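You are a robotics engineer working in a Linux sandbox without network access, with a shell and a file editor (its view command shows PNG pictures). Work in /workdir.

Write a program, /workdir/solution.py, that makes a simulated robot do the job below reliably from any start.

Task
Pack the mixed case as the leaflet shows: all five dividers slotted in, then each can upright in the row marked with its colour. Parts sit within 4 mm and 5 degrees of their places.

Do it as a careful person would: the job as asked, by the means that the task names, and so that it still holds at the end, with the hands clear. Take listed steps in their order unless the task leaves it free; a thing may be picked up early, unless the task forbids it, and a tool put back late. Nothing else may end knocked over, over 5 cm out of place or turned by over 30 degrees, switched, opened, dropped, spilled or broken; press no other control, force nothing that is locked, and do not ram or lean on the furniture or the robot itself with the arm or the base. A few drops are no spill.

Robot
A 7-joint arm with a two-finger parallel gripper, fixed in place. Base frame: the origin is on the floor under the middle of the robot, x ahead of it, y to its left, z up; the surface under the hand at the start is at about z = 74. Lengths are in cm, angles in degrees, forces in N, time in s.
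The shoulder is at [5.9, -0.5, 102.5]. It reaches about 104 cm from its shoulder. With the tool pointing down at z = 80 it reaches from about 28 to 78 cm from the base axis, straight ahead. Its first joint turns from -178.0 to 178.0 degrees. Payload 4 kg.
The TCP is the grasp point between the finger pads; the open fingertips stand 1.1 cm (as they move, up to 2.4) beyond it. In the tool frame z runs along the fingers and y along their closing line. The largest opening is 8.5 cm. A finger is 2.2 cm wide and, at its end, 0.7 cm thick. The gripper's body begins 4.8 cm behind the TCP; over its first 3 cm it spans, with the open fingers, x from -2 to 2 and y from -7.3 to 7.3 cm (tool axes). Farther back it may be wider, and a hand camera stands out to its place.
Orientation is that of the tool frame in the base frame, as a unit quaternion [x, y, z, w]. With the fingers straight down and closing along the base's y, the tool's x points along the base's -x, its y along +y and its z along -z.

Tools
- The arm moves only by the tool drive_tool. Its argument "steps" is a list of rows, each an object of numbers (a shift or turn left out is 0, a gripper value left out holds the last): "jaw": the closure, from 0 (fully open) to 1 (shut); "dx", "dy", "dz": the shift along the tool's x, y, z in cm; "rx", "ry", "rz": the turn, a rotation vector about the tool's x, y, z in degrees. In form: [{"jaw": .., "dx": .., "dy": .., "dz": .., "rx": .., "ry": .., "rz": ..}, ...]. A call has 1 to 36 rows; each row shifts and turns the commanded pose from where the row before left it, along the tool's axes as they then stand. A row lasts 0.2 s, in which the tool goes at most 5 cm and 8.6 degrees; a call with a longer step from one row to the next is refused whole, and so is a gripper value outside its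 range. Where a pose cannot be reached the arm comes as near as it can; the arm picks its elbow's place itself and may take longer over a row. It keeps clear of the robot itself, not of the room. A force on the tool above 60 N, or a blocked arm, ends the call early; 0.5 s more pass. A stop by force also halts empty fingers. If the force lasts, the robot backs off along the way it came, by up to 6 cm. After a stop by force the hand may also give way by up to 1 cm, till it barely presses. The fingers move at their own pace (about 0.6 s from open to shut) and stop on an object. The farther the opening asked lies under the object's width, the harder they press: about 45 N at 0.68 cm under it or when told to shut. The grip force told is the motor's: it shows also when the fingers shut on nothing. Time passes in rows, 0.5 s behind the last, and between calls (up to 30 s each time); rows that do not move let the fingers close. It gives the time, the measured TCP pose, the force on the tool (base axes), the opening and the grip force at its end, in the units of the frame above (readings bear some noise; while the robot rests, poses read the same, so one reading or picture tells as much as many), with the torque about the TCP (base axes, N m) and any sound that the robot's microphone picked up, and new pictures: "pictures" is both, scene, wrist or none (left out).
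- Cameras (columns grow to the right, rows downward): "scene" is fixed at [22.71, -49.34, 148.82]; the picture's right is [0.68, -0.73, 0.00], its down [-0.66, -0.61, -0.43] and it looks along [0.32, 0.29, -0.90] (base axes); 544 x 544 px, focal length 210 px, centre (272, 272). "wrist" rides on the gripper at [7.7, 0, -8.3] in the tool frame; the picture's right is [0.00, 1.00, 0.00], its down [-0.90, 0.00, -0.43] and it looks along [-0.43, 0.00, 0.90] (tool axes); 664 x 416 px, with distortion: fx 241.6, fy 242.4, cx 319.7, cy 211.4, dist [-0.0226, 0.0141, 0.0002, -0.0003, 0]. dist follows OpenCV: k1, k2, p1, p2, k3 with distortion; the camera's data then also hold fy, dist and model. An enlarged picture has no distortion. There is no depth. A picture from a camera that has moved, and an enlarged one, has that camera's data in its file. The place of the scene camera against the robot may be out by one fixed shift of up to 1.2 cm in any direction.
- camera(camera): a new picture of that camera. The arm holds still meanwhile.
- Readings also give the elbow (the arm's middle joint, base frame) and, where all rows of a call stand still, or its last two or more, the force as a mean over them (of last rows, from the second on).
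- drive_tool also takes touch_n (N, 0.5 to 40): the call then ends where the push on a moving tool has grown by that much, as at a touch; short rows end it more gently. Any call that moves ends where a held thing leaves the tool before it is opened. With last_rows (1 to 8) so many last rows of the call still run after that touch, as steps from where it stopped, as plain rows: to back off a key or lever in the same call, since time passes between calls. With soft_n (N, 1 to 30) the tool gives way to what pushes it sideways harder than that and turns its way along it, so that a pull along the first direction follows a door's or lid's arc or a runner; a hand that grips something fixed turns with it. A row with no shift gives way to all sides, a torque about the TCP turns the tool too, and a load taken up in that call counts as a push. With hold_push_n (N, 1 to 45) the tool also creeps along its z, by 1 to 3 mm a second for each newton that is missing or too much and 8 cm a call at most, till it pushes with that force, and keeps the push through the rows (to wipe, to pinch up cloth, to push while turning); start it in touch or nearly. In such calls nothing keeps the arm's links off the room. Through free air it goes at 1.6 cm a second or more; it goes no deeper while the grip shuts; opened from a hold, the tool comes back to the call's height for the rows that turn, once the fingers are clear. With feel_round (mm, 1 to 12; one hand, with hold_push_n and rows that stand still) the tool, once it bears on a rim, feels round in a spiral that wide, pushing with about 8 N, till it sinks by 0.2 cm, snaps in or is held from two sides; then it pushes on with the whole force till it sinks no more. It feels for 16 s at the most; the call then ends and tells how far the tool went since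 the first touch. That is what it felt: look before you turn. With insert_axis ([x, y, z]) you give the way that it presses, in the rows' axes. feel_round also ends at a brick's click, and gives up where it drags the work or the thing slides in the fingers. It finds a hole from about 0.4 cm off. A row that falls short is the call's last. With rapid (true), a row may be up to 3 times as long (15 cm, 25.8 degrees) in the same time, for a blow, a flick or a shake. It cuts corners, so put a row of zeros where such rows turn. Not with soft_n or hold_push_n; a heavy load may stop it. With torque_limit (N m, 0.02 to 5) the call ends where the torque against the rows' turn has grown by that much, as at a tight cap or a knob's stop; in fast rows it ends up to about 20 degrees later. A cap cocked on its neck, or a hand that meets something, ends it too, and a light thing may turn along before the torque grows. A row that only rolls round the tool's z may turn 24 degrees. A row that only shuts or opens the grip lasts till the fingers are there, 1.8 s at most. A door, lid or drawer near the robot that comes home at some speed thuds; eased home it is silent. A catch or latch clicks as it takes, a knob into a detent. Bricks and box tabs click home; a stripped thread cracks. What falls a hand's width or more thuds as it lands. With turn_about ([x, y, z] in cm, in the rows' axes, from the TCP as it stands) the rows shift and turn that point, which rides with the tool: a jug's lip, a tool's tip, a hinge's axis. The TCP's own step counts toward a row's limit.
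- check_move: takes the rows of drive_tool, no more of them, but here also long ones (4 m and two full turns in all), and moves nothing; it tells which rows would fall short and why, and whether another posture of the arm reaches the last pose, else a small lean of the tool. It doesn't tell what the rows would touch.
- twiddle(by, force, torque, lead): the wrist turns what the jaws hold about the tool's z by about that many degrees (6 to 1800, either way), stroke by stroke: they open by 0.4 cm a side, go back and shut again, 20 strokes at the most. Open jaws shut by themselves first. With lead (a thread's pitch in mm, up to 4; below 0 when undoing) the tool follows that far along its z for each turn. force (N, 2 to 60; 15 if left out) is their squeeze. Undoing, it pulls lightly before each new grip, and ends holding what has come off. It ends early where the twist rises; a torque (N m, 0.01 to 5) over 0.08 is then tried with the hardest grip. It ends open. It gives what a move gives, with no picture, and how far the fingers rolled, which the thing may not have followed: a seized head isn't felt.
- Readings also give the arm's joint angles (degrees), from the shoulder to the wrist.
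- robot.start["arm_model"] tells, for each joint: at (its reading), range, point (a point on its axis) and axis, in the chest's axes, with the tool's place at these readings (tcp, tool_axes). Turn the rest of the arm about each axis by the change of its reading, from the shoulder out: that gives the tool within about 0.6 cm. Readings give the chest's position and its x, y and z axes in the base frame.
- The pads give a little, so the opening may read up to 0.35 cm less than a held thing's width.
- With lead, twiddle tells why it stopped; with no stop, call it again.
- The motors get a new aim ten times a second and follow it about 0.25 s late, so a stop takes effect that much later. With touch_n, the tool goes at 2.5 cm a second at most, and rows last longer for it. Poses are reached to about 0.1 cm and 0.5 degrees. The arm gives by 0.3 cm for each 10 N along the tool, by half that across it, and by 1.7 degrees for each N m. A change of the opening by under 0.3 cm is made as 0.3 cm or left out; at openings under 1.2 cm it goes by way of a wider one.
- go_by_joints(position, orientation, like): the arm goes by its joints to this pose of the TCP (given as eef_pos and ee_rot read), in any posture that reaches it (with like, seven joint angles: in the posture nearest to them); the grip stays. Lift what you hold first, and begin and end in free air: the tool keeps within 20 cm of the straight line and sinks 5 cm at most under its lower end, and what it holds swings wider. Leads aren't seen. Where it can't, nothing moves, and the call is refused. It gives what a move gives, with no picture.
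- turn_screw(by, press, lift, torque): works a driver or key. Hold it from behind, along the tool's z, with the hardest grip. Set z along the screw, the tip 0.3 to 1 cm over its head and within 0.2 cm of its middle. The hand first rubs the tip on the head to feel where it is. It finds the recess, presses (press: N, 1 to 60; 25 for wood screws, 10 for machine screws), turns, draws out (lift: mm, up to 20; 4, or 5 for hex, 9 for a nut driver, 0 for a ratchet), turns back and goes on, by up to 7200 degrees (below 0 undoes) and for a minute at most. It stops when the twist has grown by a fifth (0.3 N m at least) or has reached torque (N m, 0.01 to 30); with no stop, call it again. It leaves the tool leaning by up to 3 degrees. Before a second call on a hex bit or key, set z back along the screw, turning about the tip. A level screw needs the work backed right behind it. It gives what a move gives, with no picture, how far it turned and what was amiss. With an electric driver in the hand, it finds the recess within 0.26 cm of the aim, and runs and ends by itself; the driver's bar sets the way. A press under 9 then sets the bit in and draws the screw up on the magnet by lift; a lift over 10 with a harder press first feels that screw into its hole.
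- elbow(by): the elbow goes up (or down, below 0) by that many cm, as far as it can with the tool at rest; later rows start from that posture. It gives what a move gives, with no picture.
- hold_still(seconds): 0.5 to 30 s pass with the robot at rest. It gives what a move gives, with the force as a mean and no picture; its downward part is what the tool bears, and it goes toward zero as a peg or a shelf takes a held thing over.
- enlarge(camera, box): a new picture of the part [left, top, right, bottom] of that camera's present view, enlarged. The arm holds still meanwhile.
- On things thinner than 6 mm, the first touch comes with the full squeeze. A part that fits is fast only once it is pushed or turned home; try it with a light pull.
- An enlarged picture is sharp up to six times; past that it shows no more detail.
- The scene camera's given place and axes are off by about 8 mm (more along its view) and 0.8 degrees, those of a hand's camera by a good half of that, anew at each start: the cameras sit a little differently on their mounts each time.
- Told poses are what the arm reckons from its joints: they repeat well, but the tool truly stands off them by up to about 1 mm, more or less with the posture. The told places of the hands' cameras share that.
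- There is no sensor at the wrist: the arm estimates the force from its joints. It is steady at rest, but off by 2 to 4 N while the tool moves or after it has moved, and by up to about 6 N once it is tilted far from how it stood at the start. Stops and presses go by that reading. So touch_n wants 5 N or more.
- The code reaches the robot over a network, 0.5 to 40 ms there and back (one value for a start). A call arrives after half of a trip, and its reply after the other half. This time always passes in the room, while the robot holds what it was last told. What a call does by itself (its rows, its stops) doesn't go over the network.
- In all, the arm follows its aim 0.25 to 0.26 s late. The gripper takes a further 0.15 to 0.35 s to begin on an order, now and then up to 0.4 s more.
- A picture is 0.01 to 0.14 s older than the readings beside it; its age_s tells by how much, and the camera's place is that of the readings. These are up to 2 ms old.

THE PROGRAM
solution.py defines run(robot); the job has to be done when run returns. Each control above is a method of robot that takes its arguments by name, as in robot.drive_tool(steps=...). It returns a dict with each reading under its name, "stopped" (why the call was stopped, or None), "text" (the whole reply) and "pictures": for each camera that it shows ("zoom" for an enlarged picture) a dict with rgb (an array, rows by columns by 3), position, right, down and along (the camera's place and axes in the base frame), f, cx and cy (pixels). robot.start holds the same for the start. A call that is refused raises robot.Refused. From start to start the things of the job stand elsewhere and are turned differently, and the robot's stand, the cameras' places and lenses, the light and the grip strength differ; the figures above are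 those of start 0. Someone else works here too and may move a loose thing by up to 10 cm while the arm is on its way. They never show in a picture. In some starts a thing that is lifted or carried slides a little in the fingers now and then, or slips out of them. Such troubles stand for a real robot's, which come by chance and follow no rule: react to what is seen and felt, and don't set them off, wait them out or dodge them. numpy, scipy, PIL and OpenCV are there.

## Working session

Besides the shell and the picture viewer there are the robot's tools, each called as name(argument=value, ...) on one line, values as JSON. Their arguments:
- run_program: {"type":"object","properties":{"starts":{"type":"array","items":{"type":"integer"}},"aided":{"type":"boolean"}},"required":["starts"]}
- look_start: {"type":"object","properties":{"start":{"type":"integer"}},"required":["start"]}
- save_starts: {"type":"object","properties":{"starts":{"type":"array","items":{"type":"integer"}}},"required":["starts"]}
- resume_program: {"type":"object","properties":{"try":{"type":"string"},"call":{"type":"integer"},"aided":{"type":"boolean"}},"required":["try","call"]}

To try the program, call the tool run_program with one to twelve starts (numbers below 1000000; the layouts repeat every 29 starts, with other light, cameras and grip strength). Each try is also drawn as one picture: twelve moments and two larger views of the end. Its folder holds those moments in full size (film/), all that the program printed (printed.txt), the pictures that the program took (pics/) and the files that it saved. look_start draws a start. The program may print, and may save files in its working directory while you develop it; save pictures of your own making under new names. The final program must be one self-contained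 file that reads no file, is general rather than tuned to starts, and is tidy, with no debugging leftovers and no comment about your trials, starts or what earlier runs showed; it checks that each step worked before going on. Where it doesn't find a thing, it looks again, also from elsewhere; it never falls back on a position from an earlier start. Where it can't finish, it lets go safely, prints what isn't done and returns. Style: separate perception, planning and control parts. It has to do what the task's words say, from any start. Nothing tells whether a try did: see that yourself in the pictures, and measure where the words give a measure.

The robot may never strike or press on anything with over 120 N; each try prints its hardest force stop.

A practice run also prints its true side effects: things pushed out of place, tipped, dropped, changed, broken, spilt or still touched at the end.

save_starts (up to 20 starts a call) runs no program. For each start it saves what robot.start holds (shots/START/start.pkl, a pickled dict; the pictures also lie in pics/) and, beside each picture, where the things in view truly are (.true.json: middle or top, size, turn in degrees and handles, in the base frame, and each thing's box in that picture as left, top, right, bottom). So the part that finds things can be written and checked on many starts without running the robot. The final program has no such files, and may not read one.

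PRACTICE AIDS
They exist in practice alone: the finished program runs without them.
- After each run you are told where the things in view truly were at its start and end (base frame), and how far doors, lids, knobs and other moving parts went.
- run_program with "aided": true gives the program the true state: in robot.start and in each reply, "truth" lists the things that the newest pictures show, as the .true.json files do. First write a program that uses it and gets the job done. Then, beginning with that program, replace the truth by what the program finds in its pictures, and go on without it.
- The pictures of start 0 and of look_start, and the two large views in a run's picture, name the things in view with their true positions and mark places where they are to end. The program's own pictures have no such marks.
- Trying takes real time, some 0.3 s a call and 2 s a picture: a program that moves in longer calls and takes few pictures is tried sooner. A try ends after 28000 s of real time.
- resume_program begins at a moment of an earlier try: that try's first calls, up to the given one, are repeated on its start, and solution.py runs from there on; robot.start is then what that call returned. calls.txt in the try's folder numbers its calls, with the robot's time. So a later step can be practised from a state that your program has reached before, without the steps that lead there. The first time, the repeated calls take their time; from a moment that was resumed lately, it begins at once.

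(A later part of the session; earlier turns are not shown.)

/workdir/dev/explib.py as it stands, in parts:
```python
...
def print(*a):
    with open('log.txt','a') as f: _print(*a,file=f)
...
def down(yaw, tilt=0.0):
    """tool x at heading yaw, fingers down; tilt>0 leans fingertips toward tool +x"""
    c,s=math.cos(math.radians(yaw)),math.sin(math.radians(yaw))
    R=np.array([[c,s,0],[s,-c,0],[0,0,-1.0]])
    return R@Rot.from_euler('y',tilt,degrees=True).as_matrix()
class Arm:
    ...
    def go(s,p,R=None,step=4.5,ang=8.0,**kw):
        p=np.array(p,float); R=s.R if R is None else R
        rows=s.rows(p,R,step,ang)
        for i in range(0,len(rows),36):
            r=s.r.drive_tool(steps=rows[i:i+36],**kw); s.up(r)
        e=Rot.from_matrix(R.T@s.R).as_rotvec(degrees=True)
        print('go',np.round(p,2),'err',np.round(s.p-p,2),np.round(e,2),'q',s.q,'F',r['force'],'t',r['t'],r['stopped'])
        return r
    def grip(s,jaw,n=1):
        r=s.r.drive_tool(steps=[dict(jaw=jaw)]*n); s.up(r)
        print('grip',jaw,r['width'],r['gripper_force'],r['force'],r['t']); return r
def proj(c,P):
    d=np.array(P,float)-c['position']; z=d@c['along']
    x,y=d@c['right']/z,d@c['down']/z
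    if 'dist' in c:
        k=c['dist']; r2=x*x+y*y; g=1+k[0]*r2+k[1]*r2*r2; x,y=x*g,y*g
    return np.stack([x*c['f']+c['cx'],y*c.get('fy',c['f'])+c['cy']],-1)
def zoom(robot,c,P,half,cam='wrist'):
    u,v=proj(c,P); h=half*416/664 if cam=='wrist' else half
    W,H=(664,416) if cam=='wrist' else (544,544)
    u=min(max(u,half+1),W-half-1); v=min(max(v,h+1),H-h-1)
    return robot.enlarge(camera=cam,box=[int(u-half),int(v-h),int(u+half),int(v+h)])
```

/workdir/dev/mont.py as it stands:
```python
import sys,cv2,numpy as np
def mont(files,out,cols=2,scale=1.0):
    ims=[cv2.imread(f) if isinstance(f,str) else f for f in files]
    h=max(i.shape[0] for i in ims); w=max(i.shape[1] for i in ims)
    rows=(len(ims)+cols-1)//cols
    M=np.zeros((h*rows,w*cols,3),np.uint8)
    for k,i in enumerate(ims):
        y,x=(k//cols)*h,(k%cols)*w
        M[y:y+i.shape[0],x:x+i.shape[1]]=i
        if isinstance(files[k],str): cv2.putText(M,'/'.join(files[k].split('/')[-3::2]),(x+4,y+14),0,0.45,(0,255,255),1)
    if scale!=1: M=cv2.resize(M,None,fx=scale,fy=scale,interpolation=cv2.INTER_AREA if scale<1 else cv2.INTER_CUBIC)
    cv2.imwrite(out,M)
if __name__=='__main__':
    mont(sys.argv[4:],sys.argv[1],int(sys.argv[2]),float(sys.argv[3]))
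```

View /tmp/m.png

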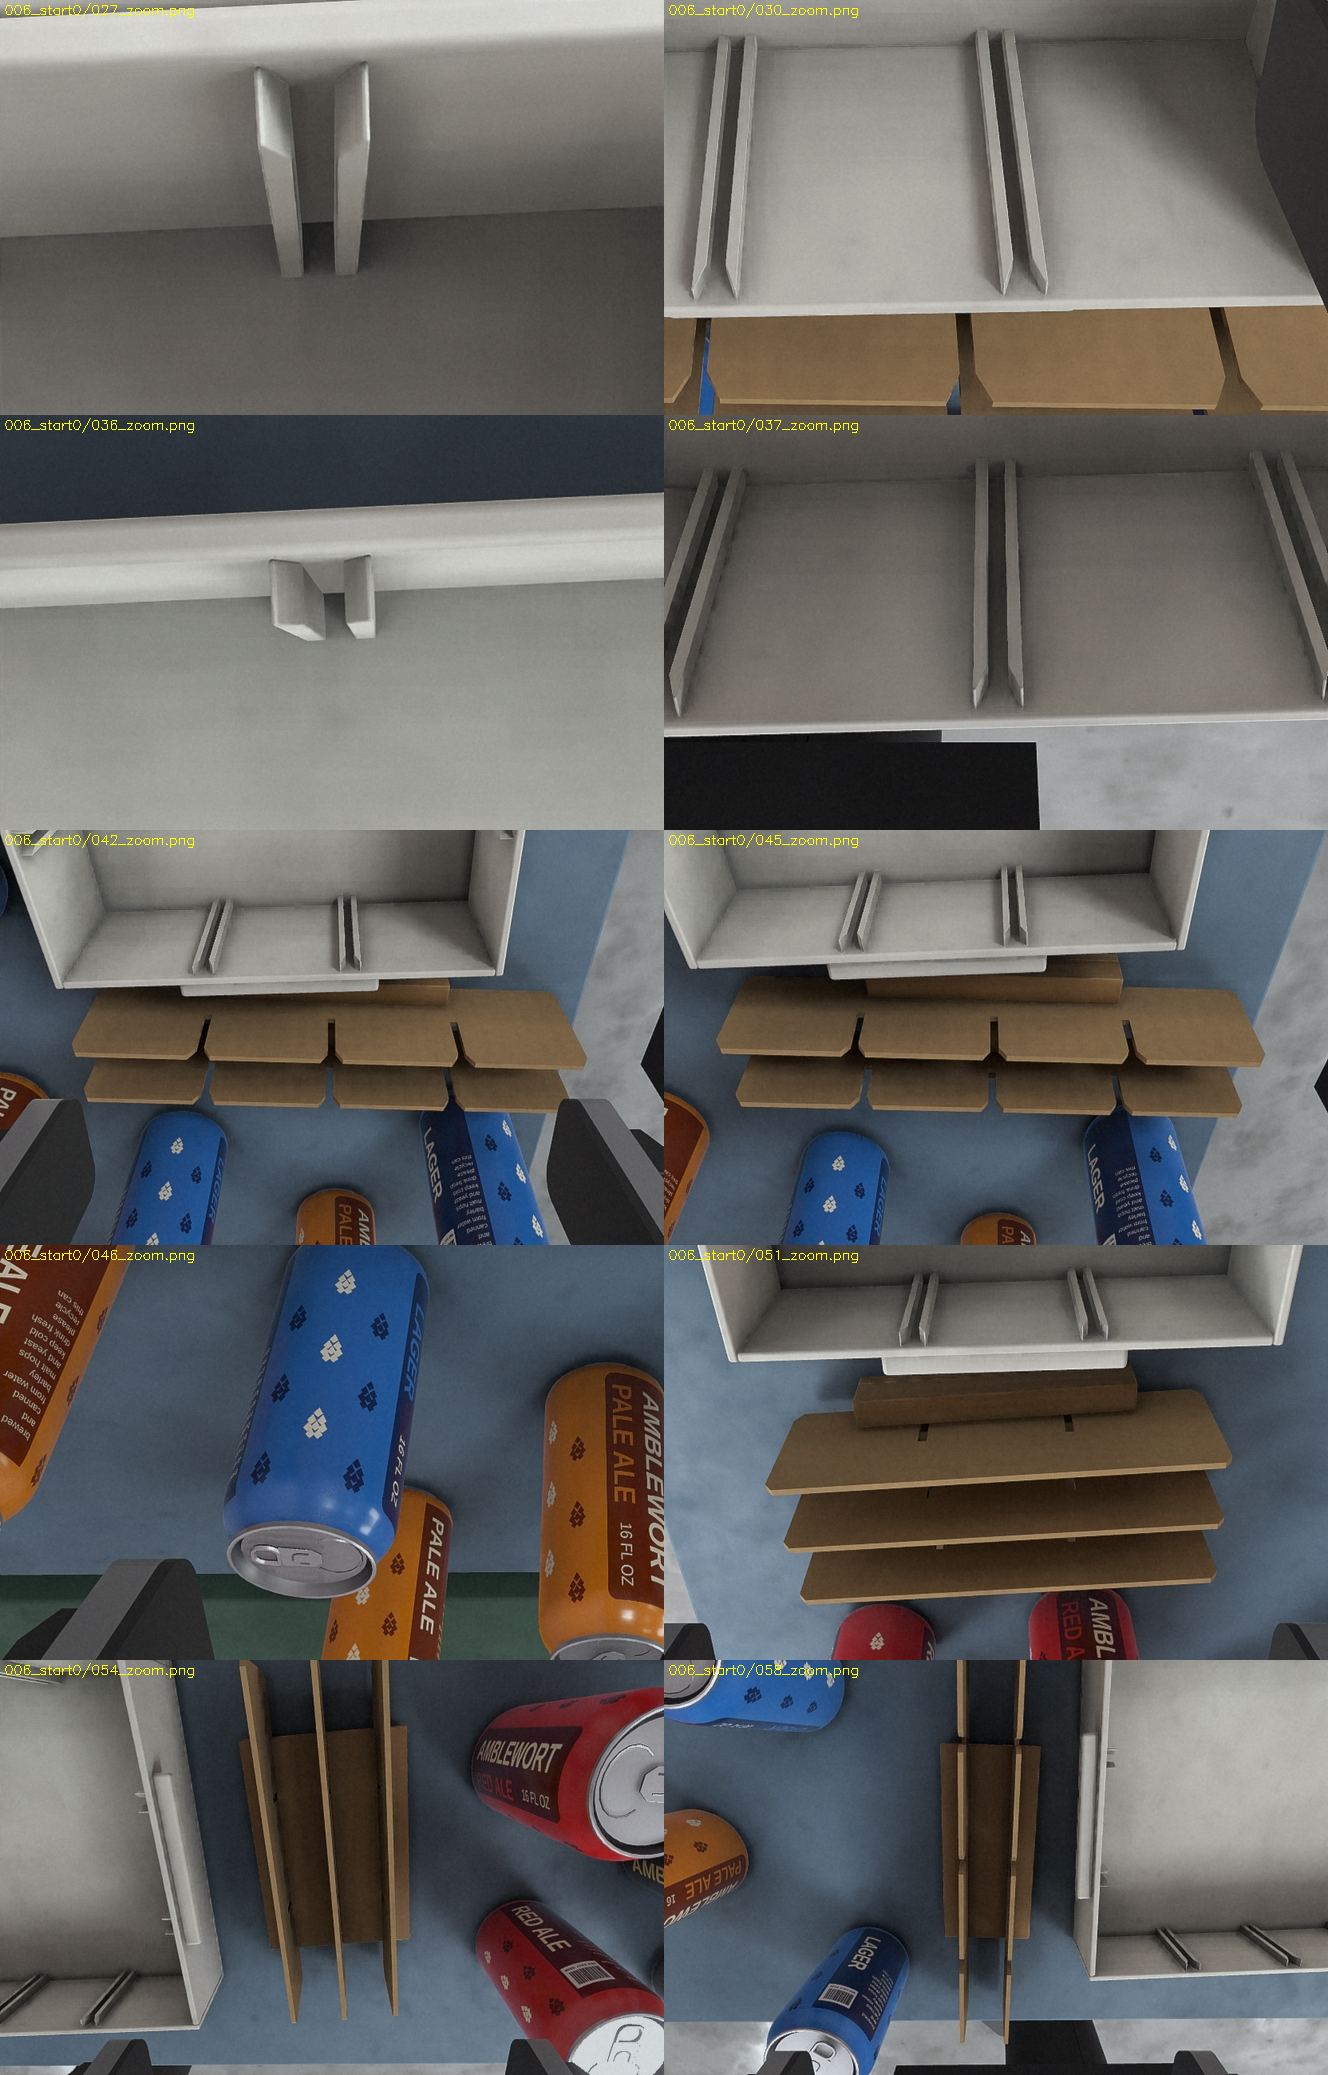

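```bash
cd /workdir; cat > dev/ba.py <<'EOF'
import numpy as np,cv2,json,glob,sys,pickle
from scipy.spatial.transform import Rotation as Rot
from scipy.optimize import least_squares
np.set_printoptions(suppress=True,precision=3,linewidth=200)
def load(f):
    c=json.load(open(f[:-4]+'.json'))
    for k in ('position','right','down','along'): c[k]=np.array(c[k])
    c['rgb']=cv2.imread(f)[...,::-1].copy(); c['name']=f
    R=np.stack([c['right'],c['down'],c['along']],1); u,_,v=np.linalg.svd(R); c['R']=u@v
    return c
def norm(c,uv):
    K=np.array([[c['f'],0,c['cx']],[0,c.get('fy',c['f']),c['cy']],[0,0,1]])
    return cv2.undistortPoints(np.array(uv,float).reshape(-1,1,2),K,np.array(c.get('dist',[0,0,0,0,0]),float)).reshape(-1,2)
def pose(c,x):
    return c['position']+c['R']@x[:3], c['R']@Rot.from_rotvec(x[3:6],degrees=True).as_matrix()
def ba(cs,free=False):
    sift=cv2.SIFT_create(contrastThreshold=0.02,enable_precise_upscale=True)
    F=[]
    for c in cs:
        g=cv2.cvtColor(c['rgb'],cv2.COLOR_RGB2GRAY); k,d=sift.detectAndCompute(g,None)
        uv=np.array([p.pt for p in k]); F.append((uv,norm(c,uv),d))
    M=[]
    for i in range(len(cs)):
        for j in range(i):
            m=cv2.BFMatcher().knnMatch(F[i][2],F[j][2],2)
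            for a,b in m:
                if a.distance<0.7*b.distance and np.linalg.norm(F[i][0][a.queryIdx]-F[j][0][a.trainIdx])>8:
                    M.append((i,j,*F[i][1][a.queryIdx],*F[j][1][a.trainIdx]))
    M=np.array(M); I=M[:,0].astype(int);J=M[:,1].astype(int)
    def res(x,sel):
        P=[pose(c,x) for c in cs]; C=np.array([p[0] for p in P]); R=np.array([p[1] for p in P])
        m=M[sel]; s=1+x[6] if free else 1; o=x[7:9]/241 if free else 0
        a=np.einsum('nij,nj->ni',R[I[sel]],np.c_[(m[:,2:4]+o)*s,np.ones(len(m))]); b=np.einsum('nij,nj->ni',R[J[sel]],np.c_[(m[:,4:6]+o)*s,np.ones(len(m))])
        t=C[I[sel]]-C[J[sel]]
        na=np.cross(t,b); nb=np.cross(t,a); e=(a*na).sum(1)
        return 241*e/np.sqrt((na**2).sum(1)+(nb**2).sum(1))
    x=np.zeros(9 if free else 6); sel=np.ones(len(M),bool)
    for th in (15,5,2,1):
        sel=np.abs(res(x,np.ones(len(M),bool)))<th
        x=least_squares(res,x,args=(sel,),loss='soft_l1',f_scale=th/4).x
        print(th,sel.sum(),len(M),x,np.std(res(x,sel)))
    return x
if __name__=='__main__':
    cs=[load(f) for f in sorted(glob.glob(sys.argv[1]+'/pics/*wrist.png'))]
    x=ba(cs); ba(cs,True)
    pickle.dump(x,open('/tmp/x.pkl','wb'))
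EOF
python3 dev/ba.py runs/006_start0; python3 -c "import cv2,scipy,numpy;print(cv2.__version__,scipy.__version__,numpy.__version__)"; cat runs/006_start0/log.txt | tail -15
```

```text
15 3622 6477 [ 0.091  0.112  0.431 -0.564  0.093  0.133] 3.5737726463278006
5 3209 6477 [ 0.105  0.181  0.487 -0.575  0.093  0.1  ] 1.1232743105200658
2 2935 6477 [ 0.098  0.215  0.512 -0.538  0.098  0.086] 0.5593248742920781
1 2669 6477 [ 0.108  0.209  0.526 -0.539  0.086  0.084] 0.36949703375687587
15 3622 6477 [ 0.075  0.374 -0.211 -0.728  0.066  0.113 -0.019  0.287 -1.99 ] 3.5218875461857335
5 3218 6477 [ 0.091  0.255  0.139 -0.65   0.04   0.091 -0.01   0.415 -0.611] 1.1402631087841244
2 2934 6477 [ 0.09   0.202  0.349 -0.554  0.043  0.076 -0.005  0.384  0.049] 0.5540060240357206
1 2680 6477 [ 0.093  0.203  0.444 -0.521  0.032  0.086 -0.002  0.408  0.179] 0.3707829526455227
4.12.0 1.16.1 2.3.5
go [ 45. -18. 106.] err [ 0.05 -0.02  0.01] [-0.08  0.12 -0.01] q [-11.7  13.1  -1.1  92.4  21.1  72.  -85.5] F [0.9, 0.7, 1.6] t 15.2 None
go [ 45. -25. 106.] err [ 0.02 -0.02  0.01] [-0.01 -0.03 -0.08] q [-42.3  30.9   0.4  65.5 -14.9  97.2 -47.3] F [0.1, 1.2, -0.7] t 16.9 None
go [ 45. -11.  96.] err [-0.09  0.07 -0.02] [-0.08  0.08  0.  ] q [-17.4  18.2  -2.  101.4   0.9  60.4 -75. ] F [0.9, 2.3, 1.0] t 18.3 None
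go [ 42.7 -14.   90. ] err [ 0.03 -0.06 -0.05] [-0.08 -0.24  0.08] q [-21.8  21.9  -0.7 109.1   0.2  49.2 -69.1] F [1.2, 0.8, 0.6] t 19.2 None
go [ 45.8 -14.   88. ] err [0.1  0.02 0.11] [-0.11  0.62 -0.23] q [-32.4  31.2  -5.5  99.6 -11.8  56.8 -55.2] F [1.3, 1.2, 0.3] t 20.1 None
go [ 45.8 -11.   96. ] err [-0.04 -0.05 -0.05] [ 0.32 -0.65  0.16] q [-17.2  19.2  -1.3 100.1  -0.3  60.7 -74. ] F [0.4, 2.5, 0.3] t 21.1 None
go [ 45.8 -11.   96. ] err [-0.04 -0.05 -0.07] [-0.34 -0.34 -0.11] q [-30.7  20.9 -20.6  99.3   8.6  61.6   7.3] F [0.5, -0.4, 0.6] t 24.0 None
go [ 48. -11.  90.] err [0.06 0.02 0.06] [ 0.23 -0.11  0.11] q [-29.3  28.1 -20.7 100.8  11.8  53.3   3.7] F [-0.1, 0.7, 1.5] t 24.9 None
go [ 45.8 -11.  100. ] err [-0.11  0.04 -0.02] [0.   0.34 0.11] q [-32.3  18.1 -22.1  95.2   7.1  67.8   8.4] F [0.6, 1.8, 0.7] t 26.3 None
go [ 43.  -5. 100.] err [-0.05  0.03 -0.03] [ 0.07  0.34 -0.09] q [-21.   13.5  -6.7 100.9  -8.4  68.3 -72.2] F [0.7, 0.5, -2.0] t 29.2 None
go [ 43.   0. 104.] err [ 0.02 -0.1  -0.01] [-0.32 -0.    0.07] q [-28.2  14.4 -10.8  96.8 -21.5  78.1 -66.3] F [0.4, 0.2, -1.1] t 30.1 None
go [ 43.   0. 104.] err [0.02 0.05 0.01] [ 0.11 -0.11  0.11] q [-20.5  11.  -24.5  96.5   4.7  73.6  -5.1] F [1.9, 1.6, -0.1] t 33.1 None
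go [ 46. -22. 102.] err [ 0.    0.05 -0.05] [-0.28  0.34 -0.38] q [-45.7  21.9 -32.7  88.9  22.2  70.9  98.5] F [0.1, 1.8, 0.6] t 36.0 None
go [ 46. -35. 100.] err [ 0.   -0.01  0.05] [0.   0.11 0.34] q [-48.2  33.  -12.3  70.3   6.8  77.2  36.1] F [-0.7, 2.3, 0.0] t 39.0 None
go [ 42.6  10.  104. ] err [-0.17  0.01 -0.15] [-0.34  0.11  0.11] q [ -7.6  12.5 -28.5  95.5   6.6  73.6 -22.4] F [0.7, 1.1, 0.7] t 41.8 None
```

```bash
cd /workdir; python3 - <<'EOF'
s=open('dev/ba.py').read()
s=s.replace("    c['rgb']=cv2.imread","    c['cx']-=0.5; c['cy']-=0.5\n    c['rgb']=cv2.imread")
s=s.replace("if __name__","""def project(c,x,P):
    C,R=pose(c,x); d=(np.asarray(P,float)-C)@R; a,b=d[...,0]/d[...,2],d[...,1]/d[...,2]
    if 'dist' in c:
        k=c['dist']; r2=a*a+b*b; g=1+k[0]*r2+k[1]*r2*r2
        a,b=a*g+2*k[2]*a*b+k[3]*(r2+2*a*a),b*g+k[2]*(r2+2*b*b)+2*k[3]*a*b
    return np.stack([a*c['f']+c['cx'],b*c.get('fy',c['f'])+c['cy']],-1)
def rect(c,x,O,A,B,ar,br,res,grid=1.0):
    a=np.arange(ar[0],ar[1],res); b=np.arange(br[1],br[0],-res)
    P=np.array(O)+a[None,:,None]*np.array(A)+b[:,None,None]*np.array(B)
    uv=project(c,x,P).astype('f4'); im=cv2.remap(c['rgb'][...,::-1].copy(),uv[...,0],uv[...,1],cv2.INTER_CUBIC)
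    if grid:
        o=im.copy()
        for g in np.arange(np.ceil(ar[0]/grid)*grid,ar[1],grid):
            u=int(round((g-ar[0])/res)); cv2.line(o,(u,0),(u,len(b)),(0,255,0),1); cv2.putText(im,'%g'%round(g,2),(u+2,10),0,0.35,(0,255,255))
        for g in np.arange(np.ceil(br[0]/grid)*grid,br[1],grid):
            v=int(round((br[1]-g)/res)); cv2.line(o,(0,v),(len(a),v),(0,255,0),1); cv2.putText(im,'%g'%round(g,2),(2,v-2),0,0.35,(0,255,255))
        im=cv2.addWeighted(im,0.8,o,0.2,0)
    return im
def tri(x,obs):
    A=np.zeros((3,3));b=np.zeros(3);L=[]
    for c,uv in obs:
        C,R=pose(c,x); d=R@np.r_[norm(c,uv)[0],1]; d/=np.linalg.norm(d); M=np.eye(3)-np.outer(d,d); A+=M;b+=M@C
    return np.linalg.solve(A,b)
def hit(c,x,uv,O,n):
    C,R=pose(c,x); d=np.c_[norm(c,uv),np.ones(len(np.reshape(uv,(-1,2))))]@R.T
    return C+d*(((np.array(O)-C)@n)/(d@n))[:,None]
if __name__""")
open('dev/ba.py','w').write(s)
EOF
python3 dev/ba.py runs/006_start0 | sed -n '4p;8p'; python3 - <<'EOF'
import sys; sys.path.insert(0,'/workdir/dev')
from ba import *
from mont import mont
x=pickle.load(open('/tmp/x.pkl','rb'))
L=lambda n:load(glob.glob(f'/workdir/runs/006_start0/pics/{n:03d}_*.png')[0])
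t=np.radians(-88); A=np.array([np.cos(t),np.sin(t),0]); B=np.array([-np.sin(t),np.cos(t),0]); Z=np.array([0,0,1.]); O=np.array([45.8,-11,81.8])
ims=[rect(L(n),x,O,A,B,(-17,17),(-12,12),0.05,1) for n in (4,9,18,20)]
mont(ims,'/tmp/m.png',2)
EOF
```

```text
1 2669 6477 [ 0.092  0.186  0.533 -0.467  0.015  0.087] 0.36447973329940175
1 2681 6477 [ 0.093  0.203  0.445 -0.522  0.034  0.086 -0.002 -0.107 -0.329] 0.3712193597112219
```

View /tmp/m.png

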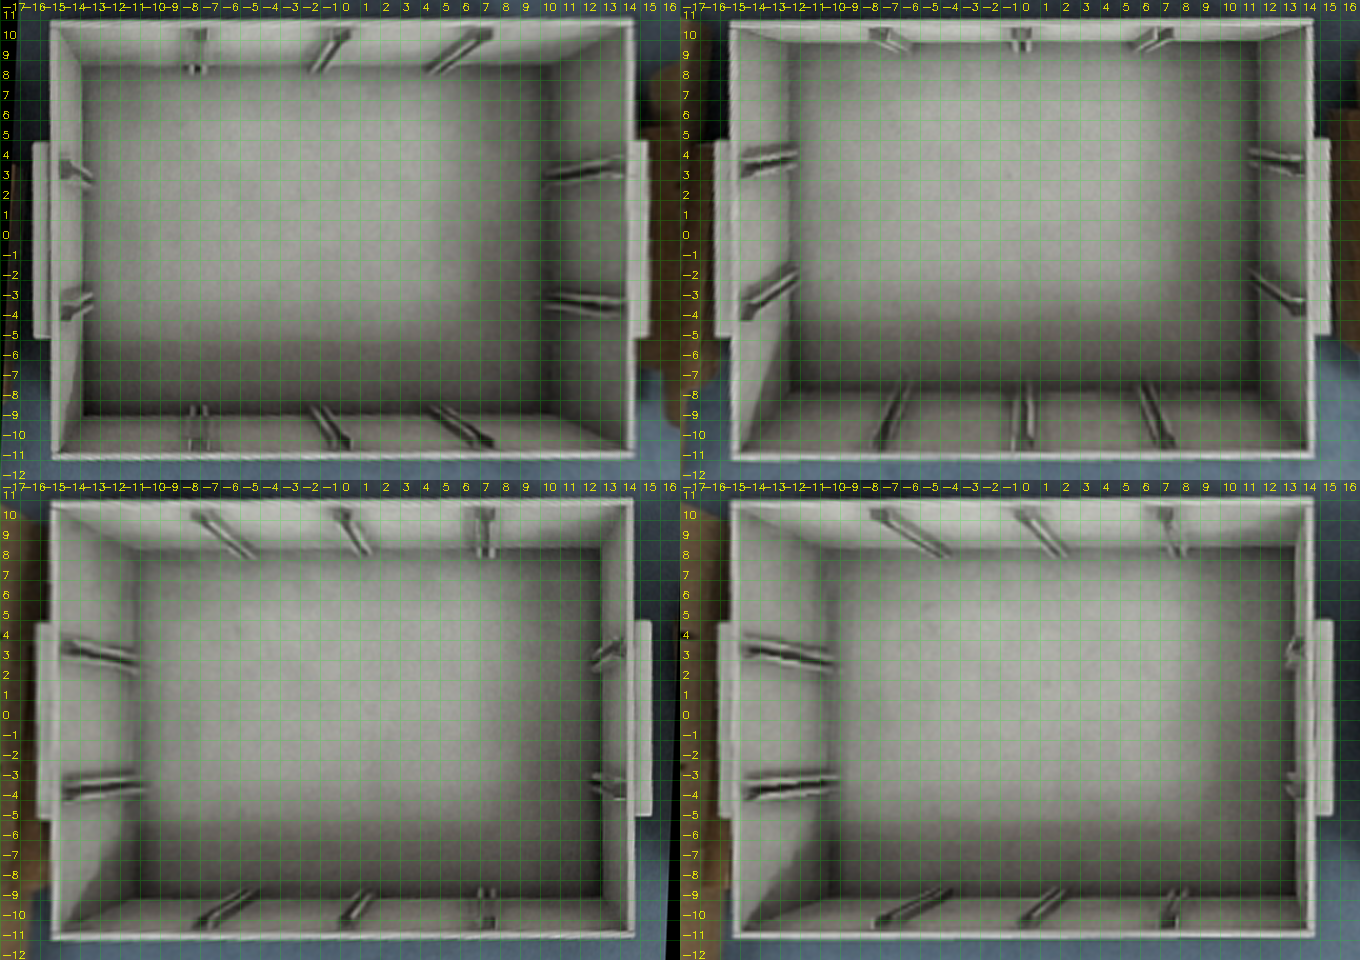

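```bash
cd /workdir; python3 - <<'EOF'
import sys; sys.path.insert(0,'/workdir/dev')
from ba import *
from mont import mont
x=pickle.load(open('/tmp/x.pkl','rb'))
L=lambda n:load(glob.glob(f'/workdir/runs/006_start0/pics/{n:03d}_*.png')[0])
def fr(d):
    t=np.radians(d); return np.array([np.cos(t),np.sin(t),0]),np.array([-np.sin(t),np.cos(t),0])
Z=np.array([0,0,1.])
A,B=fr(-88); O=np.array([45.8,-11,81.8])
O0=O*[1,1,0]
ims=[]
ims.append(rect(L(27),x,O-0.5*Z,A,B,(12.5,15.5),(-5.2,-2),0.007,0.2))
ims.append(rect(L(36),x,O-0.5*Z,A,B,(-1.6,1.6),(9,11.6),0.007,0.2))
ims.append(rect(L(37),x,O0-10.0*B,A,Z,(-1.6,1.6),(79,82),0.007,0.2))
mont(ims,'/tmp/m.png',3)
ims=[]
A,B=fr(-2); 
ims.append(rect(L(45),x,np.array([42.6,8.7,0])-0.15*B,A,Z,(-15,15),(74,83),0.022,1))
A,B=fr(4); 
ims.append(rect(L(51),x,np.array([46,-31.6,0])+0.15*B,A,Z,(-15,15),(74,83),0.022,1))
mont(ims,'/tmp/m2.png',1)
a=cv2.imread('/tmp/m.png');b=cv2.imread('/tmp/m2.png')
w=max(a.shape[1],b.shape[1]); cv2.imwrite('/tmp/m.png',np.vstack([np.pad(i,((0,0),(0,w-i.shape[1]),(0,0))) for i in (a,b)]))
EOF
```

```text
(no output)
```

View /tmp/m.png

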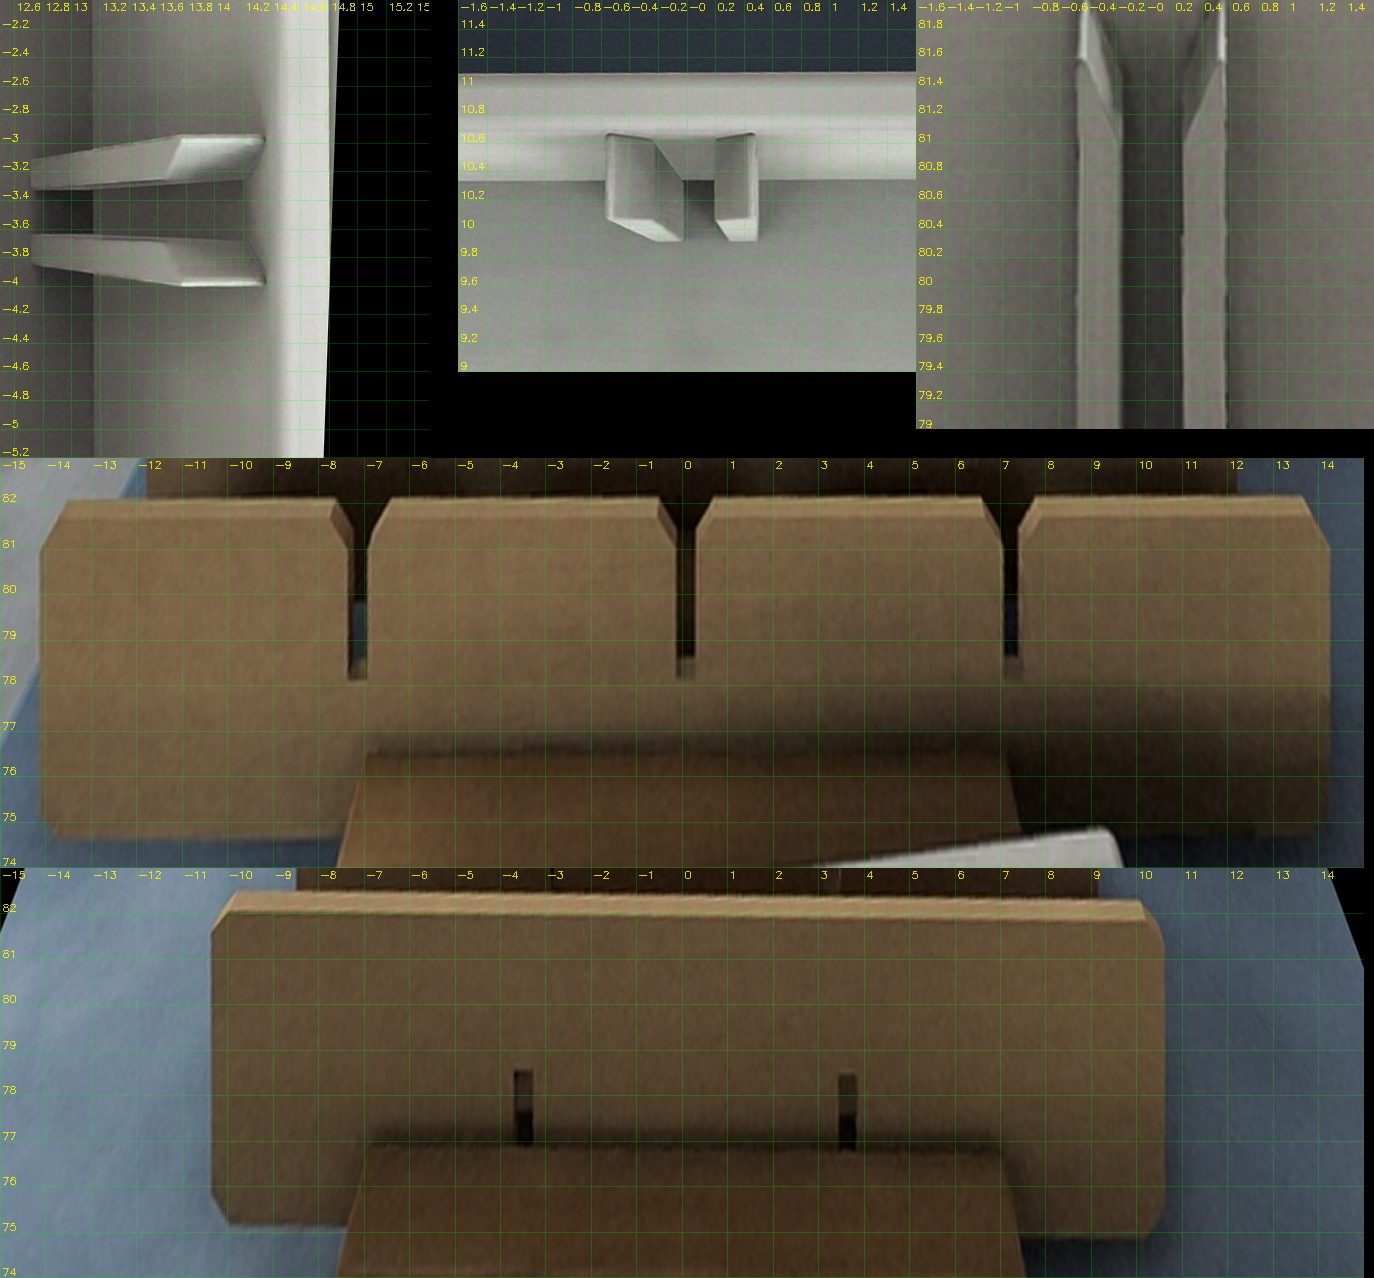

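```bash
cd /workdir; cat dev/explib.py > solution.py; cat >> solution.py <<'EOF'
def run(robot):
    a=Arm(robot)
    S=robot.start['pictures']['scene']
    a.go([45,-5,115],down(160)); a.go([45,-25,115],down(30))
    p=np.array([56,-46,115.]); 
    mid=p-np.array([10,-4,4.]); v=mid-S['position']; v/=np.linalg.norm(v)
    z=np.array([1,-0.45,0.]); z-=v*(z@v); z/=np.linalg.norm(z)
    p=mid+10*z
    def shot(tag):
        r=robot.enlarge(camera='scene',box=[int(k) for k in np.r_[proj(S,mid)-95,proj(S,mid)+95]])
        print('SHOT',tag,a.p.tolist(),a.last['ee_rot'],a.last['width'])
    x=-v; R=np.stack([x,np.cross(z,x),z],1)
    a.go(p,R); shot('x')
    a.grip(0.22); shot('x66'); a.grip(0.76); shot('x20'); a.grip(1); shot('x0'); a.grip(0)
    a.go(p,R@Rot.from_euler('z',90,degrees=True).as_matrix()); shot('y')
    a.go(p,R); a.go(p,R@Rot.from_euler('z',-90,degrees=True).as_matrix()); shot('-y')
    for j in (0.1,0.15,0.2,0.3,0.5,0.7,0.8,0.85,0.9,0.95,1.0,0.9,0.8): a.grip(j)
    # does a call start from the commanded pose or the measured one?
    for i in range(10):
        r=robot.drive_tool(steps=[dict(dx=0.0)]); print(r['eef_pos'],r['ee_rot'],r['t'],r['force'])
    for i in range(10):
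        r=robot.drive_tool(steps=[dict(dx=3.0*(-1)**i,rz=5*(-1)**i)]); print(r['eef_pos'],r['ee_rot'],r['t'],r['force'])
    for i in range(10):
        r=robot.drive_tool(steps=[dict(dx=0.05)]); print(r['eef_pos'],r['ee_rot'],r['t'],r['force'])
    print(r['text'])
EOF
```

```text
(no output)
```

run_program(starts=[0])

```text
start 0: the program ran to its end; ended at 64 s after 59 calls; force stops 0; side effects: none; picture: runs/007_start0/film.png
truly, at the start (base frame, cm): can case middle [45.8, -11.0, 77.9], turned -88.0 degrees; long divider middle [42.7, 12.1, 78.3], turned -2.0 degrees; long divider middle [42.6, 8.7, 78.3], turned -2.0 degrees; short divider middle [46.0, -31.6, 78.3], turned 4.0 degrees; short divider middle [46.3, -35.0, 78.3], turned 4.0 degrees; short divider middle [46.5, -38.4, 78.3], turned 4.0 degrees; pale ale can middle [42.1, 32.5, 81.8], turned -33.0 degrees; pale ale can middle [66.2, 19.3, 81.8], turned 133.0 degrees; pale ale can middle [55.0, 44.0, 81.8], turned 104.0 degrees; lager can middle [32.7, 20.7, 81.8], turned -129.0 degrees; lager can middle [53.8, 23.2, 81.8], turned -99.0 degrees; lager can middle [64.1, 1.2, 81.8], turned -39.0 degrees; red ale can middle [38.7, -49.2, 81.8], turned -92.0 degrees; red ale can middle [51.4, -47.4, 81.8], turned 177.0 degrees; red ale can middle [72.2, -50.4, 81.8], turned -111.0 degrees; stout can middle [36.1, -63.7, 81.8], turned -2.0 degrees
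truly, at the end (base frame, cm): can case middle [45.8, -11.0, 77.9], turned -88.0 degrees; long divider middle [42.7, 12.1, 78.3], turned -2.0 degrees; long divider middle [42.6, 8.7, 78.3], turned -2.0 degrees; short divider middle [46.0, -31.6, 78.3], turned 4.0 degrees; short divider middle [46.3, -35.0, 78.3], turned 4.0 degrees; short divider middle [46.5, -38.4, 78.3], turned 4.0 degrees; pale ale can middle [42.1, 32.5, 81.8], turned -33.0 degrees; pale ale can middle [66.2, 19.3, 81.8], turned 133.0 degrees; pale ale can middle [55.0, 44.0, 81.8], turned 104.0 degrees; lager can middle [32.7, 20.7, 81.8], turned -129.0 degrees; lager can middle [64.1, 1.2, 81.8], turned -39.0 degrees; red ale can middle [38.7, -49.2, 81.8], turned -92.0 degrees; red ale can middle [51.4, -47.4, 81.8], turned 177.0 degrees; red ale can middle [72.2, -50.4, 81.8], turned -111.0 degrees; stout can middle [36.1, -63.7, 81.8], turned -2.0 degrees; stout can middle [46.1, -58.7, 81.8], turned -150.0 degrees
```

```bash
cd /workdir; cat runs/007_start0/log.txt | cut -c1-170 | head -64; python3 - <<'EOF'
import sys; sys.path.insert(0,'/workdir/dev')
from ba import *
from mont import mont
import re
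shots=[l for l in open('/workdir/runs/007_start0/log.txt') if l.startswith('SHOT')]
fs=sorted(glob.glob('/workdir/runs/007_start0/pics/*zoom.png'))
ims=[]
for l,f in zip(shots,fs):
    p,q=[np.array(eval(m)) for m in re.findall(r'\[.*?\]',l)]; R=Rot.from_quat(q).as_matrix(); c=load(f)
    A=R[:,1] if 'x' in l.split()[1] else R[:,0]
    ims.append(rect(c,np.zeros(6),p,A,-R[:,2],(-12,12),(-4,24),0.05,2))
mont(ims,'/tmp/m.png',3)
EOF
```

```text
go [ 45.  -5. 115.] err [-0.04  0.03 -0.01] [0.13 0.09 0.04] q [-39.7  15.5 -45.2  73.9  11.1  95.1 156.4] F [0.5, 1.3, -0.1] t 2.3 None
go [ 45. -25. 115.] err [-0.03 -0.01  0.04] [ 0.03 -0.11 -0.27] q [-40.8  21.9 -13.7  60.7   5.2  98.   59. ] F [0.5, 0.9, 0.5] t 7.0 None
go [ 53.68 -47.21 114.72] err [-0.05 -0.05 -0.1 ] [-0.36  0.07  0.06] q [ -70.9   47.7  -26.7  116.9 -157.1   87.7  166.4] F [0.7, -0.3, -1.0] t 11.3 None
SHOT x [53.63, -47.26, 114.62] [0.486, -0.28, 0.825, 0.066] 8.51
grip 0.22 6.65 0.0 [0.6, -0.1, -0.7] 12.4
SHOT x66 [53.63, -47.25, 114.63] [0.486, -0.28, 0.825, 0.067] 6.65
grip 0.76 2.09 0.0 [0.7, -0.3, -0.8] 13.8
SHOT x20 [53.63, -47.25, 114.64] [0.486, -0.28, 0.825, 0.067] 2.09
grip 1 0.0 36.2 [0.5, 0.0, -0.8] 14.9
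SHOT x0 [53.63, -47.25, 114.64] [0.486, -0.28, 0.825, 0.067] 0.0
grip 0 8.47 0.0 [0.7, -0.2, -1.0] 16.5
go [ 53.68 -47.21 114.72] err [0.01 0.09 0.01] [0.22 0.08 0.38] q [ -87.9   61.1  -55.8  116.3 -151.    76.8   99.2] F [0.9, 1.3, -0.8] t 19.4 None
SHOT y [53.69, -47.12, 114.73] [0.145, -0.54, 0.629, -0.54] 8.47
go [ 53.68 -47.21 114.72] err [ 0.01 -0.   -0.07] [ 0.47 -0.17 -0.23] q [ -70.6   47.5  -25.5  116.6 -156.    87.7  165.5] F [0.5, 0.9, -2.4] t 22.3 None
go [ 53.68 -47.21 114.72] err [-0.13 -0.11  0.14] [ 1.09  0.05 30.13] q [ -21.9   51.6   46.9  118.7 -175.1   99.2  175.4] F [0.8, -0.8, -1.5] t 24.6 None
SHOT -y [53.55, -47.32, 114.86] [0.566, 0.008, 0.682, 0.463] 8.47
grip 0.1 7.68 0.1 [0.8, -0.4, -1.4] 25.6
grip 0.15 7.3 0.1 [0.6, -0.7, -1.7] 26.7
grip 0.2 6.8 0.0 [0.9, -0.8, -1.7] 27.8
grip 0.3 6.0 0.1 [0.7, -0.6, -1.4] 28.9
grip 0.5 4.29 0.1 [0.8, -0.6, -1.6] 30.0
grip 0.7 2.58 0.0 [0.7, -0.7, -1.6] 31.1
grip 0.8 1.67 0.0 [0.8, -0.6, -1.6] 32.2
grip 0.85 1.29 0.2 [0.9, -0.7, -1.6] 33.4
grip 0.9 0.8 0.1 [0.7, -0.6, -1.8] 34.5
grip 0.95 0.42 0.1 [0.8, -0.7, -1.4] 35.8
grip 1.0 0.0 36.0 [1.0, -0.7, -1.4] 36.7
grip 0.9 0.8 0.1 [1.0, -0.6, -1.5] 37.8
grip 0.8 1.67 0.1 [0.9, -0.6, -1.7] 38.9
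[53.54, -47.33, 114.86] [0.566, 0.007, 0.682, 0.463] 39.6 [1.0, -0.6, -1.6]
[53.54, -47.33, 114.86] [0.566, 0.007, 0.682, 0.463] 40.3 [0.8, -0.7, -1.4]
[53.54, -47.33, 114.86] [0.566, 0.007, 0.682, 0.463] 41.0 [1.0, -0.8, -1.6]
[53.54, -47.33, 114.86] [0.566, 0.007, 0.682, 0.463] 41.8 [0.6, -0.8, -1.6]
[53.54, -47.33, 114.86] [0.566, 0.007, 0.682, 0.463] 42.5 [1.0, -0.5, -1.7]
[53.54, -47.33, 114.86] [0.566, 0.007, 0.682, 0.463] 43.2 [1.1, -0.7, -1.6]
[53.54, -47.33, 114.86] [0.566, 0.007, 0.682, 0.463] 43.9 [1.0, -0.8, -1.7]
[53.54, -47.33, 114.86] [0.566, 0.007, 0.682, 0.463] 44.6 [0.9, -0.7, -1.7]
[53.54, -47.33, 114.86] [0.566, 0.007, 0.682, 0.463] 45.3 [0.9, -0.6, -1.5]
[53.54, -47.33, 114.86] [0.566, 0.007, 0.682, 0.463] 46.0 [0.9, -0.8, -1.7]
[53.68, -45.37, 117.13] [0.564, -0.016, 0.702, 0.434] 46.8 [1.4, -0.1, -1.0]
[53.64, -47.2, 114.77] [0.565, 0.01, 0.684, 0.46] 47.6 [0.7, 0.8, 0.3]
[53.88, -45.24, 116.96] [0.566, -0.017, 0.701, 0.433] 48.3 [0.7, 0.0, -1.0]
[53.88, -46.99, 114.64] [0.566, 0.007, 0.684, 0.46] 49.8 [1.8, -0.8, -1.5]
[54.1, -45.08, 116.76] [0.566, -0.018, 0.701, 0.434] 50.5 [2.1, 0.7, -1.2]
[53.95, -46.95, 114.5] [0.568, 0.011, 0.684, 0.458] 51.4 [1.9, 1.7, -0.4]
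[54.22, -44.97, 116.82] [0.563, -0.017, 0.703, 0.435] 52.8 [0.3, 1.5, -1.3]
[54.02, -46.82, 114.42] [0.567, 0.01, 0.685, 0.457] 53.7 [1.0, 0.5, -1.2]
[54.38, -44.79, 116.61] [0.566, -0.019, 0.702, 0.433] 54.4 [0.9, 0.4, -0.7]
[54.19, -46.66, 114.43] [0.569, 0.011, 0.684, 0.456] 55.3 [0.1, 0.6, -0.8]
[54.19, -46.65, 114.44] [0.57, 0.01, 0.683, 0.456] 56.1 [-0.4, 1.2, -0.8]
[54.19, -46.65, 114.45] [0.57, 0.01, 0.683, 0.456] 57.0 [-0.3, 1.2, -0.9]
[54.2, -46.61, 114.5] [0.57, 0.01, 0.683, 0.456] 57.9 [1.0, 0.7, -1.4]
[54.19, -46.61, 114.51] [0.57, 0.01, 0.683, 0.456] 58.7 [1.1, 0.8, -1.1]
[54.21, -46.46, 114.53] [0.57, 0.01, 0.683, 0.456] 59.6 [1.0, 0.8, -1.6]
[54.17, -46.47, 114.65] [0.57, 0.01, 0.683, 0.456] 60.5 [1.1, 0.8, -2.1]
[54.17, -46.47, 114.64] [0.57, 0.01, 0.683, 0.456] 61.3 [1.3, 0.6, -2.2]
[54.17, -46.47, 114.64] [0.57, 0.01, 0.683, 0.456] 62.2 [1.5, 0.8, -2.1]
[54.25, -46.4, 114.72] [0.57, 0.01, 0.683, 0.456] 63.0 [1.1, 0.7, -2.2]
[54.19, -46.31, 114.74] [0.57, 0.01, 0.683, 0.456] 63.9 [1.0, 0.7, -2.3]
t: 63.9
eef_pos: [54.19, -46.31, 114.74]
ee_rot: [0.57, 0.01, 0.683, 0.456]
force: [1.0, 0.7, -2.3]
ft_torque: [0.48, -0.17, -0.59]
```

View /tmp/m.png

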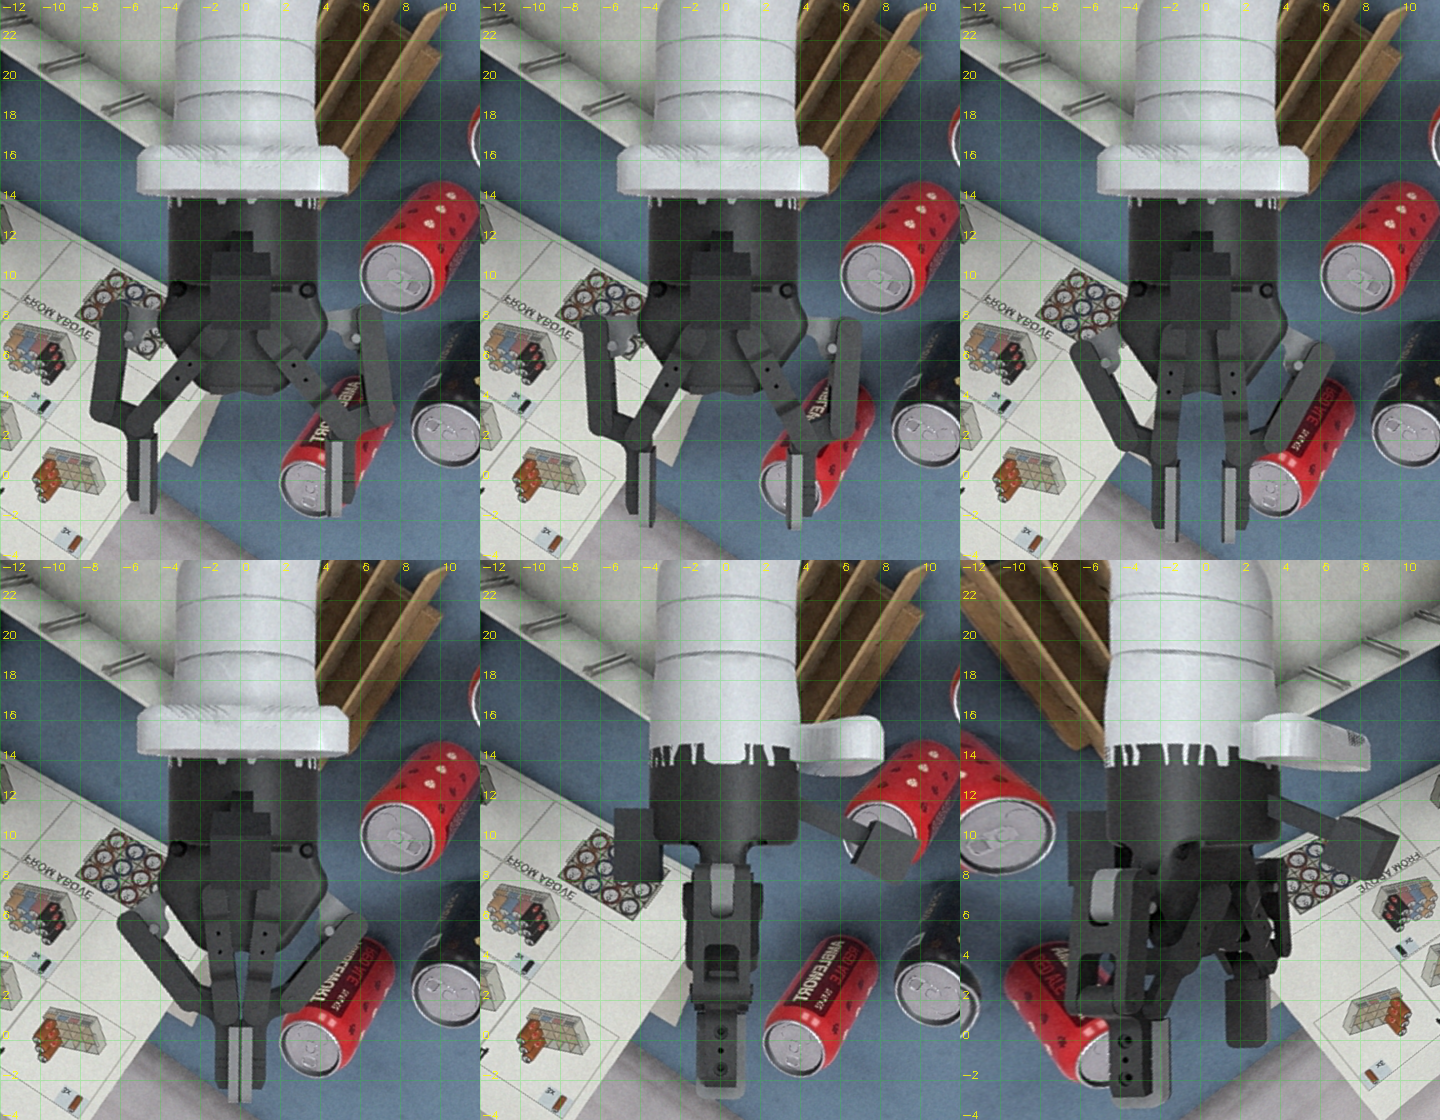

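```bash
cd /workdir; cat > dev/collect.py <<'EOF'
import numpy as np, pickle, math, json
from scipy.spatial.transform import Rotation as Rot
np.set_printoptions(suppress=True,linewidth=200)
_print=print
def print(*a):
    with open('log.txt','a') as f: _print(*a,file=f)
def tool_axes(yaw,tilt=0.0):
    c,s=math.cos(math.radians(yaw)),math.sin(math.radians(yaw))
    return np.array([[c,s,0],[s,-c,0],[0,0,-1.0]])@Rot.from_euler('y',tilt,degrees=True).as_matrix()
def wrap(a): return (a+180)%360-180
def azim(p): return math.degrees(math.atan2(p[1],p[0]-6))
class Arm:
    def __init__(s,robot): s.r=robot; s.up(robot.start); s.data=[]
    def up(s,r):
        s.last=r; s.p=np.array(r['eef_pos'],float); s.R=Rot.from_quat(r['ee_rot']).as_matrix(); s.q=np.array(r['joint angles'])
    def go(s,p,yaw=None,tilt=0,**kw):
        p=np.array(p,float)
        y0=math.degrees(math.atan2(s.R[0,1],-s.R[1,1])); t0=math.degrees(math.asin(s.R[2,0]))
        if yaw is None: yaw=y0
        else:
            y0=azim(s.p)+wrap(y0-azim(s.p)); yaw=azim(p)+wrap(yaw-azim(p))
        n=max(1,math.ceil(np.linalg.norm(p-s.p)/4.5),math.ceil(math.hypot(yaw-y0,tilt-t0)/7.5))
        rows=[];pc,Rc=s.p,s.R
        for k in range(1,n+1):
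            f=k/n; pn=s.p+(p-s.p)*f; Rn=tool_axes(y0+(yaw-y0)*f,t0+(tilt-t0)*f)
            d=Rc.T@(pn-pc); rv=Rot.from_matrix(Rc.T@Rn).as_rotvec(degrees=True)
            rows.append(dict(zip(('dx','dy','dz','rx','ry','rz'),map(float,np.r_[d,rv])))); pc,Rc=pn,Rn
        for i in range(0,len(rows),36):
            r=s.r.drive_tool(steps=rows[i:i+36],**kw); s.up(r)
        print('go',np.round(p,2),round(yaw),tilt,'err',np.round(s.p-p,2),np.round(Rot.from_matrix(Rc.T@s.R).as_rotvec(degrees=True),2),'q',s.q,r['t'],r['stopped'])
    def pic(s,tag):
        r=s.r.camera(camera='wrist'); s.data.append(dict(tag=tag,truth=r.get('truth'),eef=s.last['eef_pos'],rot=s.last['ee_rot'],width=s.last['width']))
        return r
def run(robot):
    a=Arm(robot); T=robot.start['truth']
    a.go([a.p[0],a.p[1],max(a.p[2],112)])
    p=[38,-38,120]
    r=robot.go_by_joints(position=p,orientation=Rot.from_matrix(tool_axes(-50+90,10)).as_quat().tolist(),like=[-50,15,0,65,0,95,90]); a.up(r); print(r['text'])
    for az in (-62,-35,-8,19,46):
        t=math.radians(az); a.go([6+50*math.cos(t),50*math.sin(t),120],az+90,10); a.pic('survey')
    for az in (20,-45):
        t=math.radians(az); a.go([6+50*math.cos(t),50*math.sin(t),120],az,20); a.pic('survey2')
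    case=[t for t in T if t['name']=='can case'][0]; c=np.array(case['centre'][:2]+[0.])
    def over(c,yaw,tilt,h,back=0,tag='case'):
        R=tool_axes(yaw,tilt); cam=c+[0,0,h]+back*np.array([math.cos(math.radians(yaw)),math.sin(math.radians(yaw)),0])
        a.go(cam-R@[7.7,0,-8.3],yaw,tilt); a.pic(tag)
    az=azim(c)
    over(c,az-135,0,116,5); over(c,az-90,25,116,-3); over(c,az-45,0,114,5); over(c,az,25,116,-3);over(c,az+45,0,116,5); over(c,az+90,-10,120,7); over(c,az+135,10,114,0)
    for n in ('long divider','short divider'):
        D=[t for t in T if t['name']==n]; c=np.array(D[0]['centre'][:2]+[0.]); y=D[0]['yaw']
        over(c,y,0,112,7.7,n); over(c,y,10,110,1,n); over(c,y+90,0,106,3,n)
    json.dump(a.data,open('data.json','w'))
EOF
cp dev/collect.py solution.py
```

```text
(no output)
```

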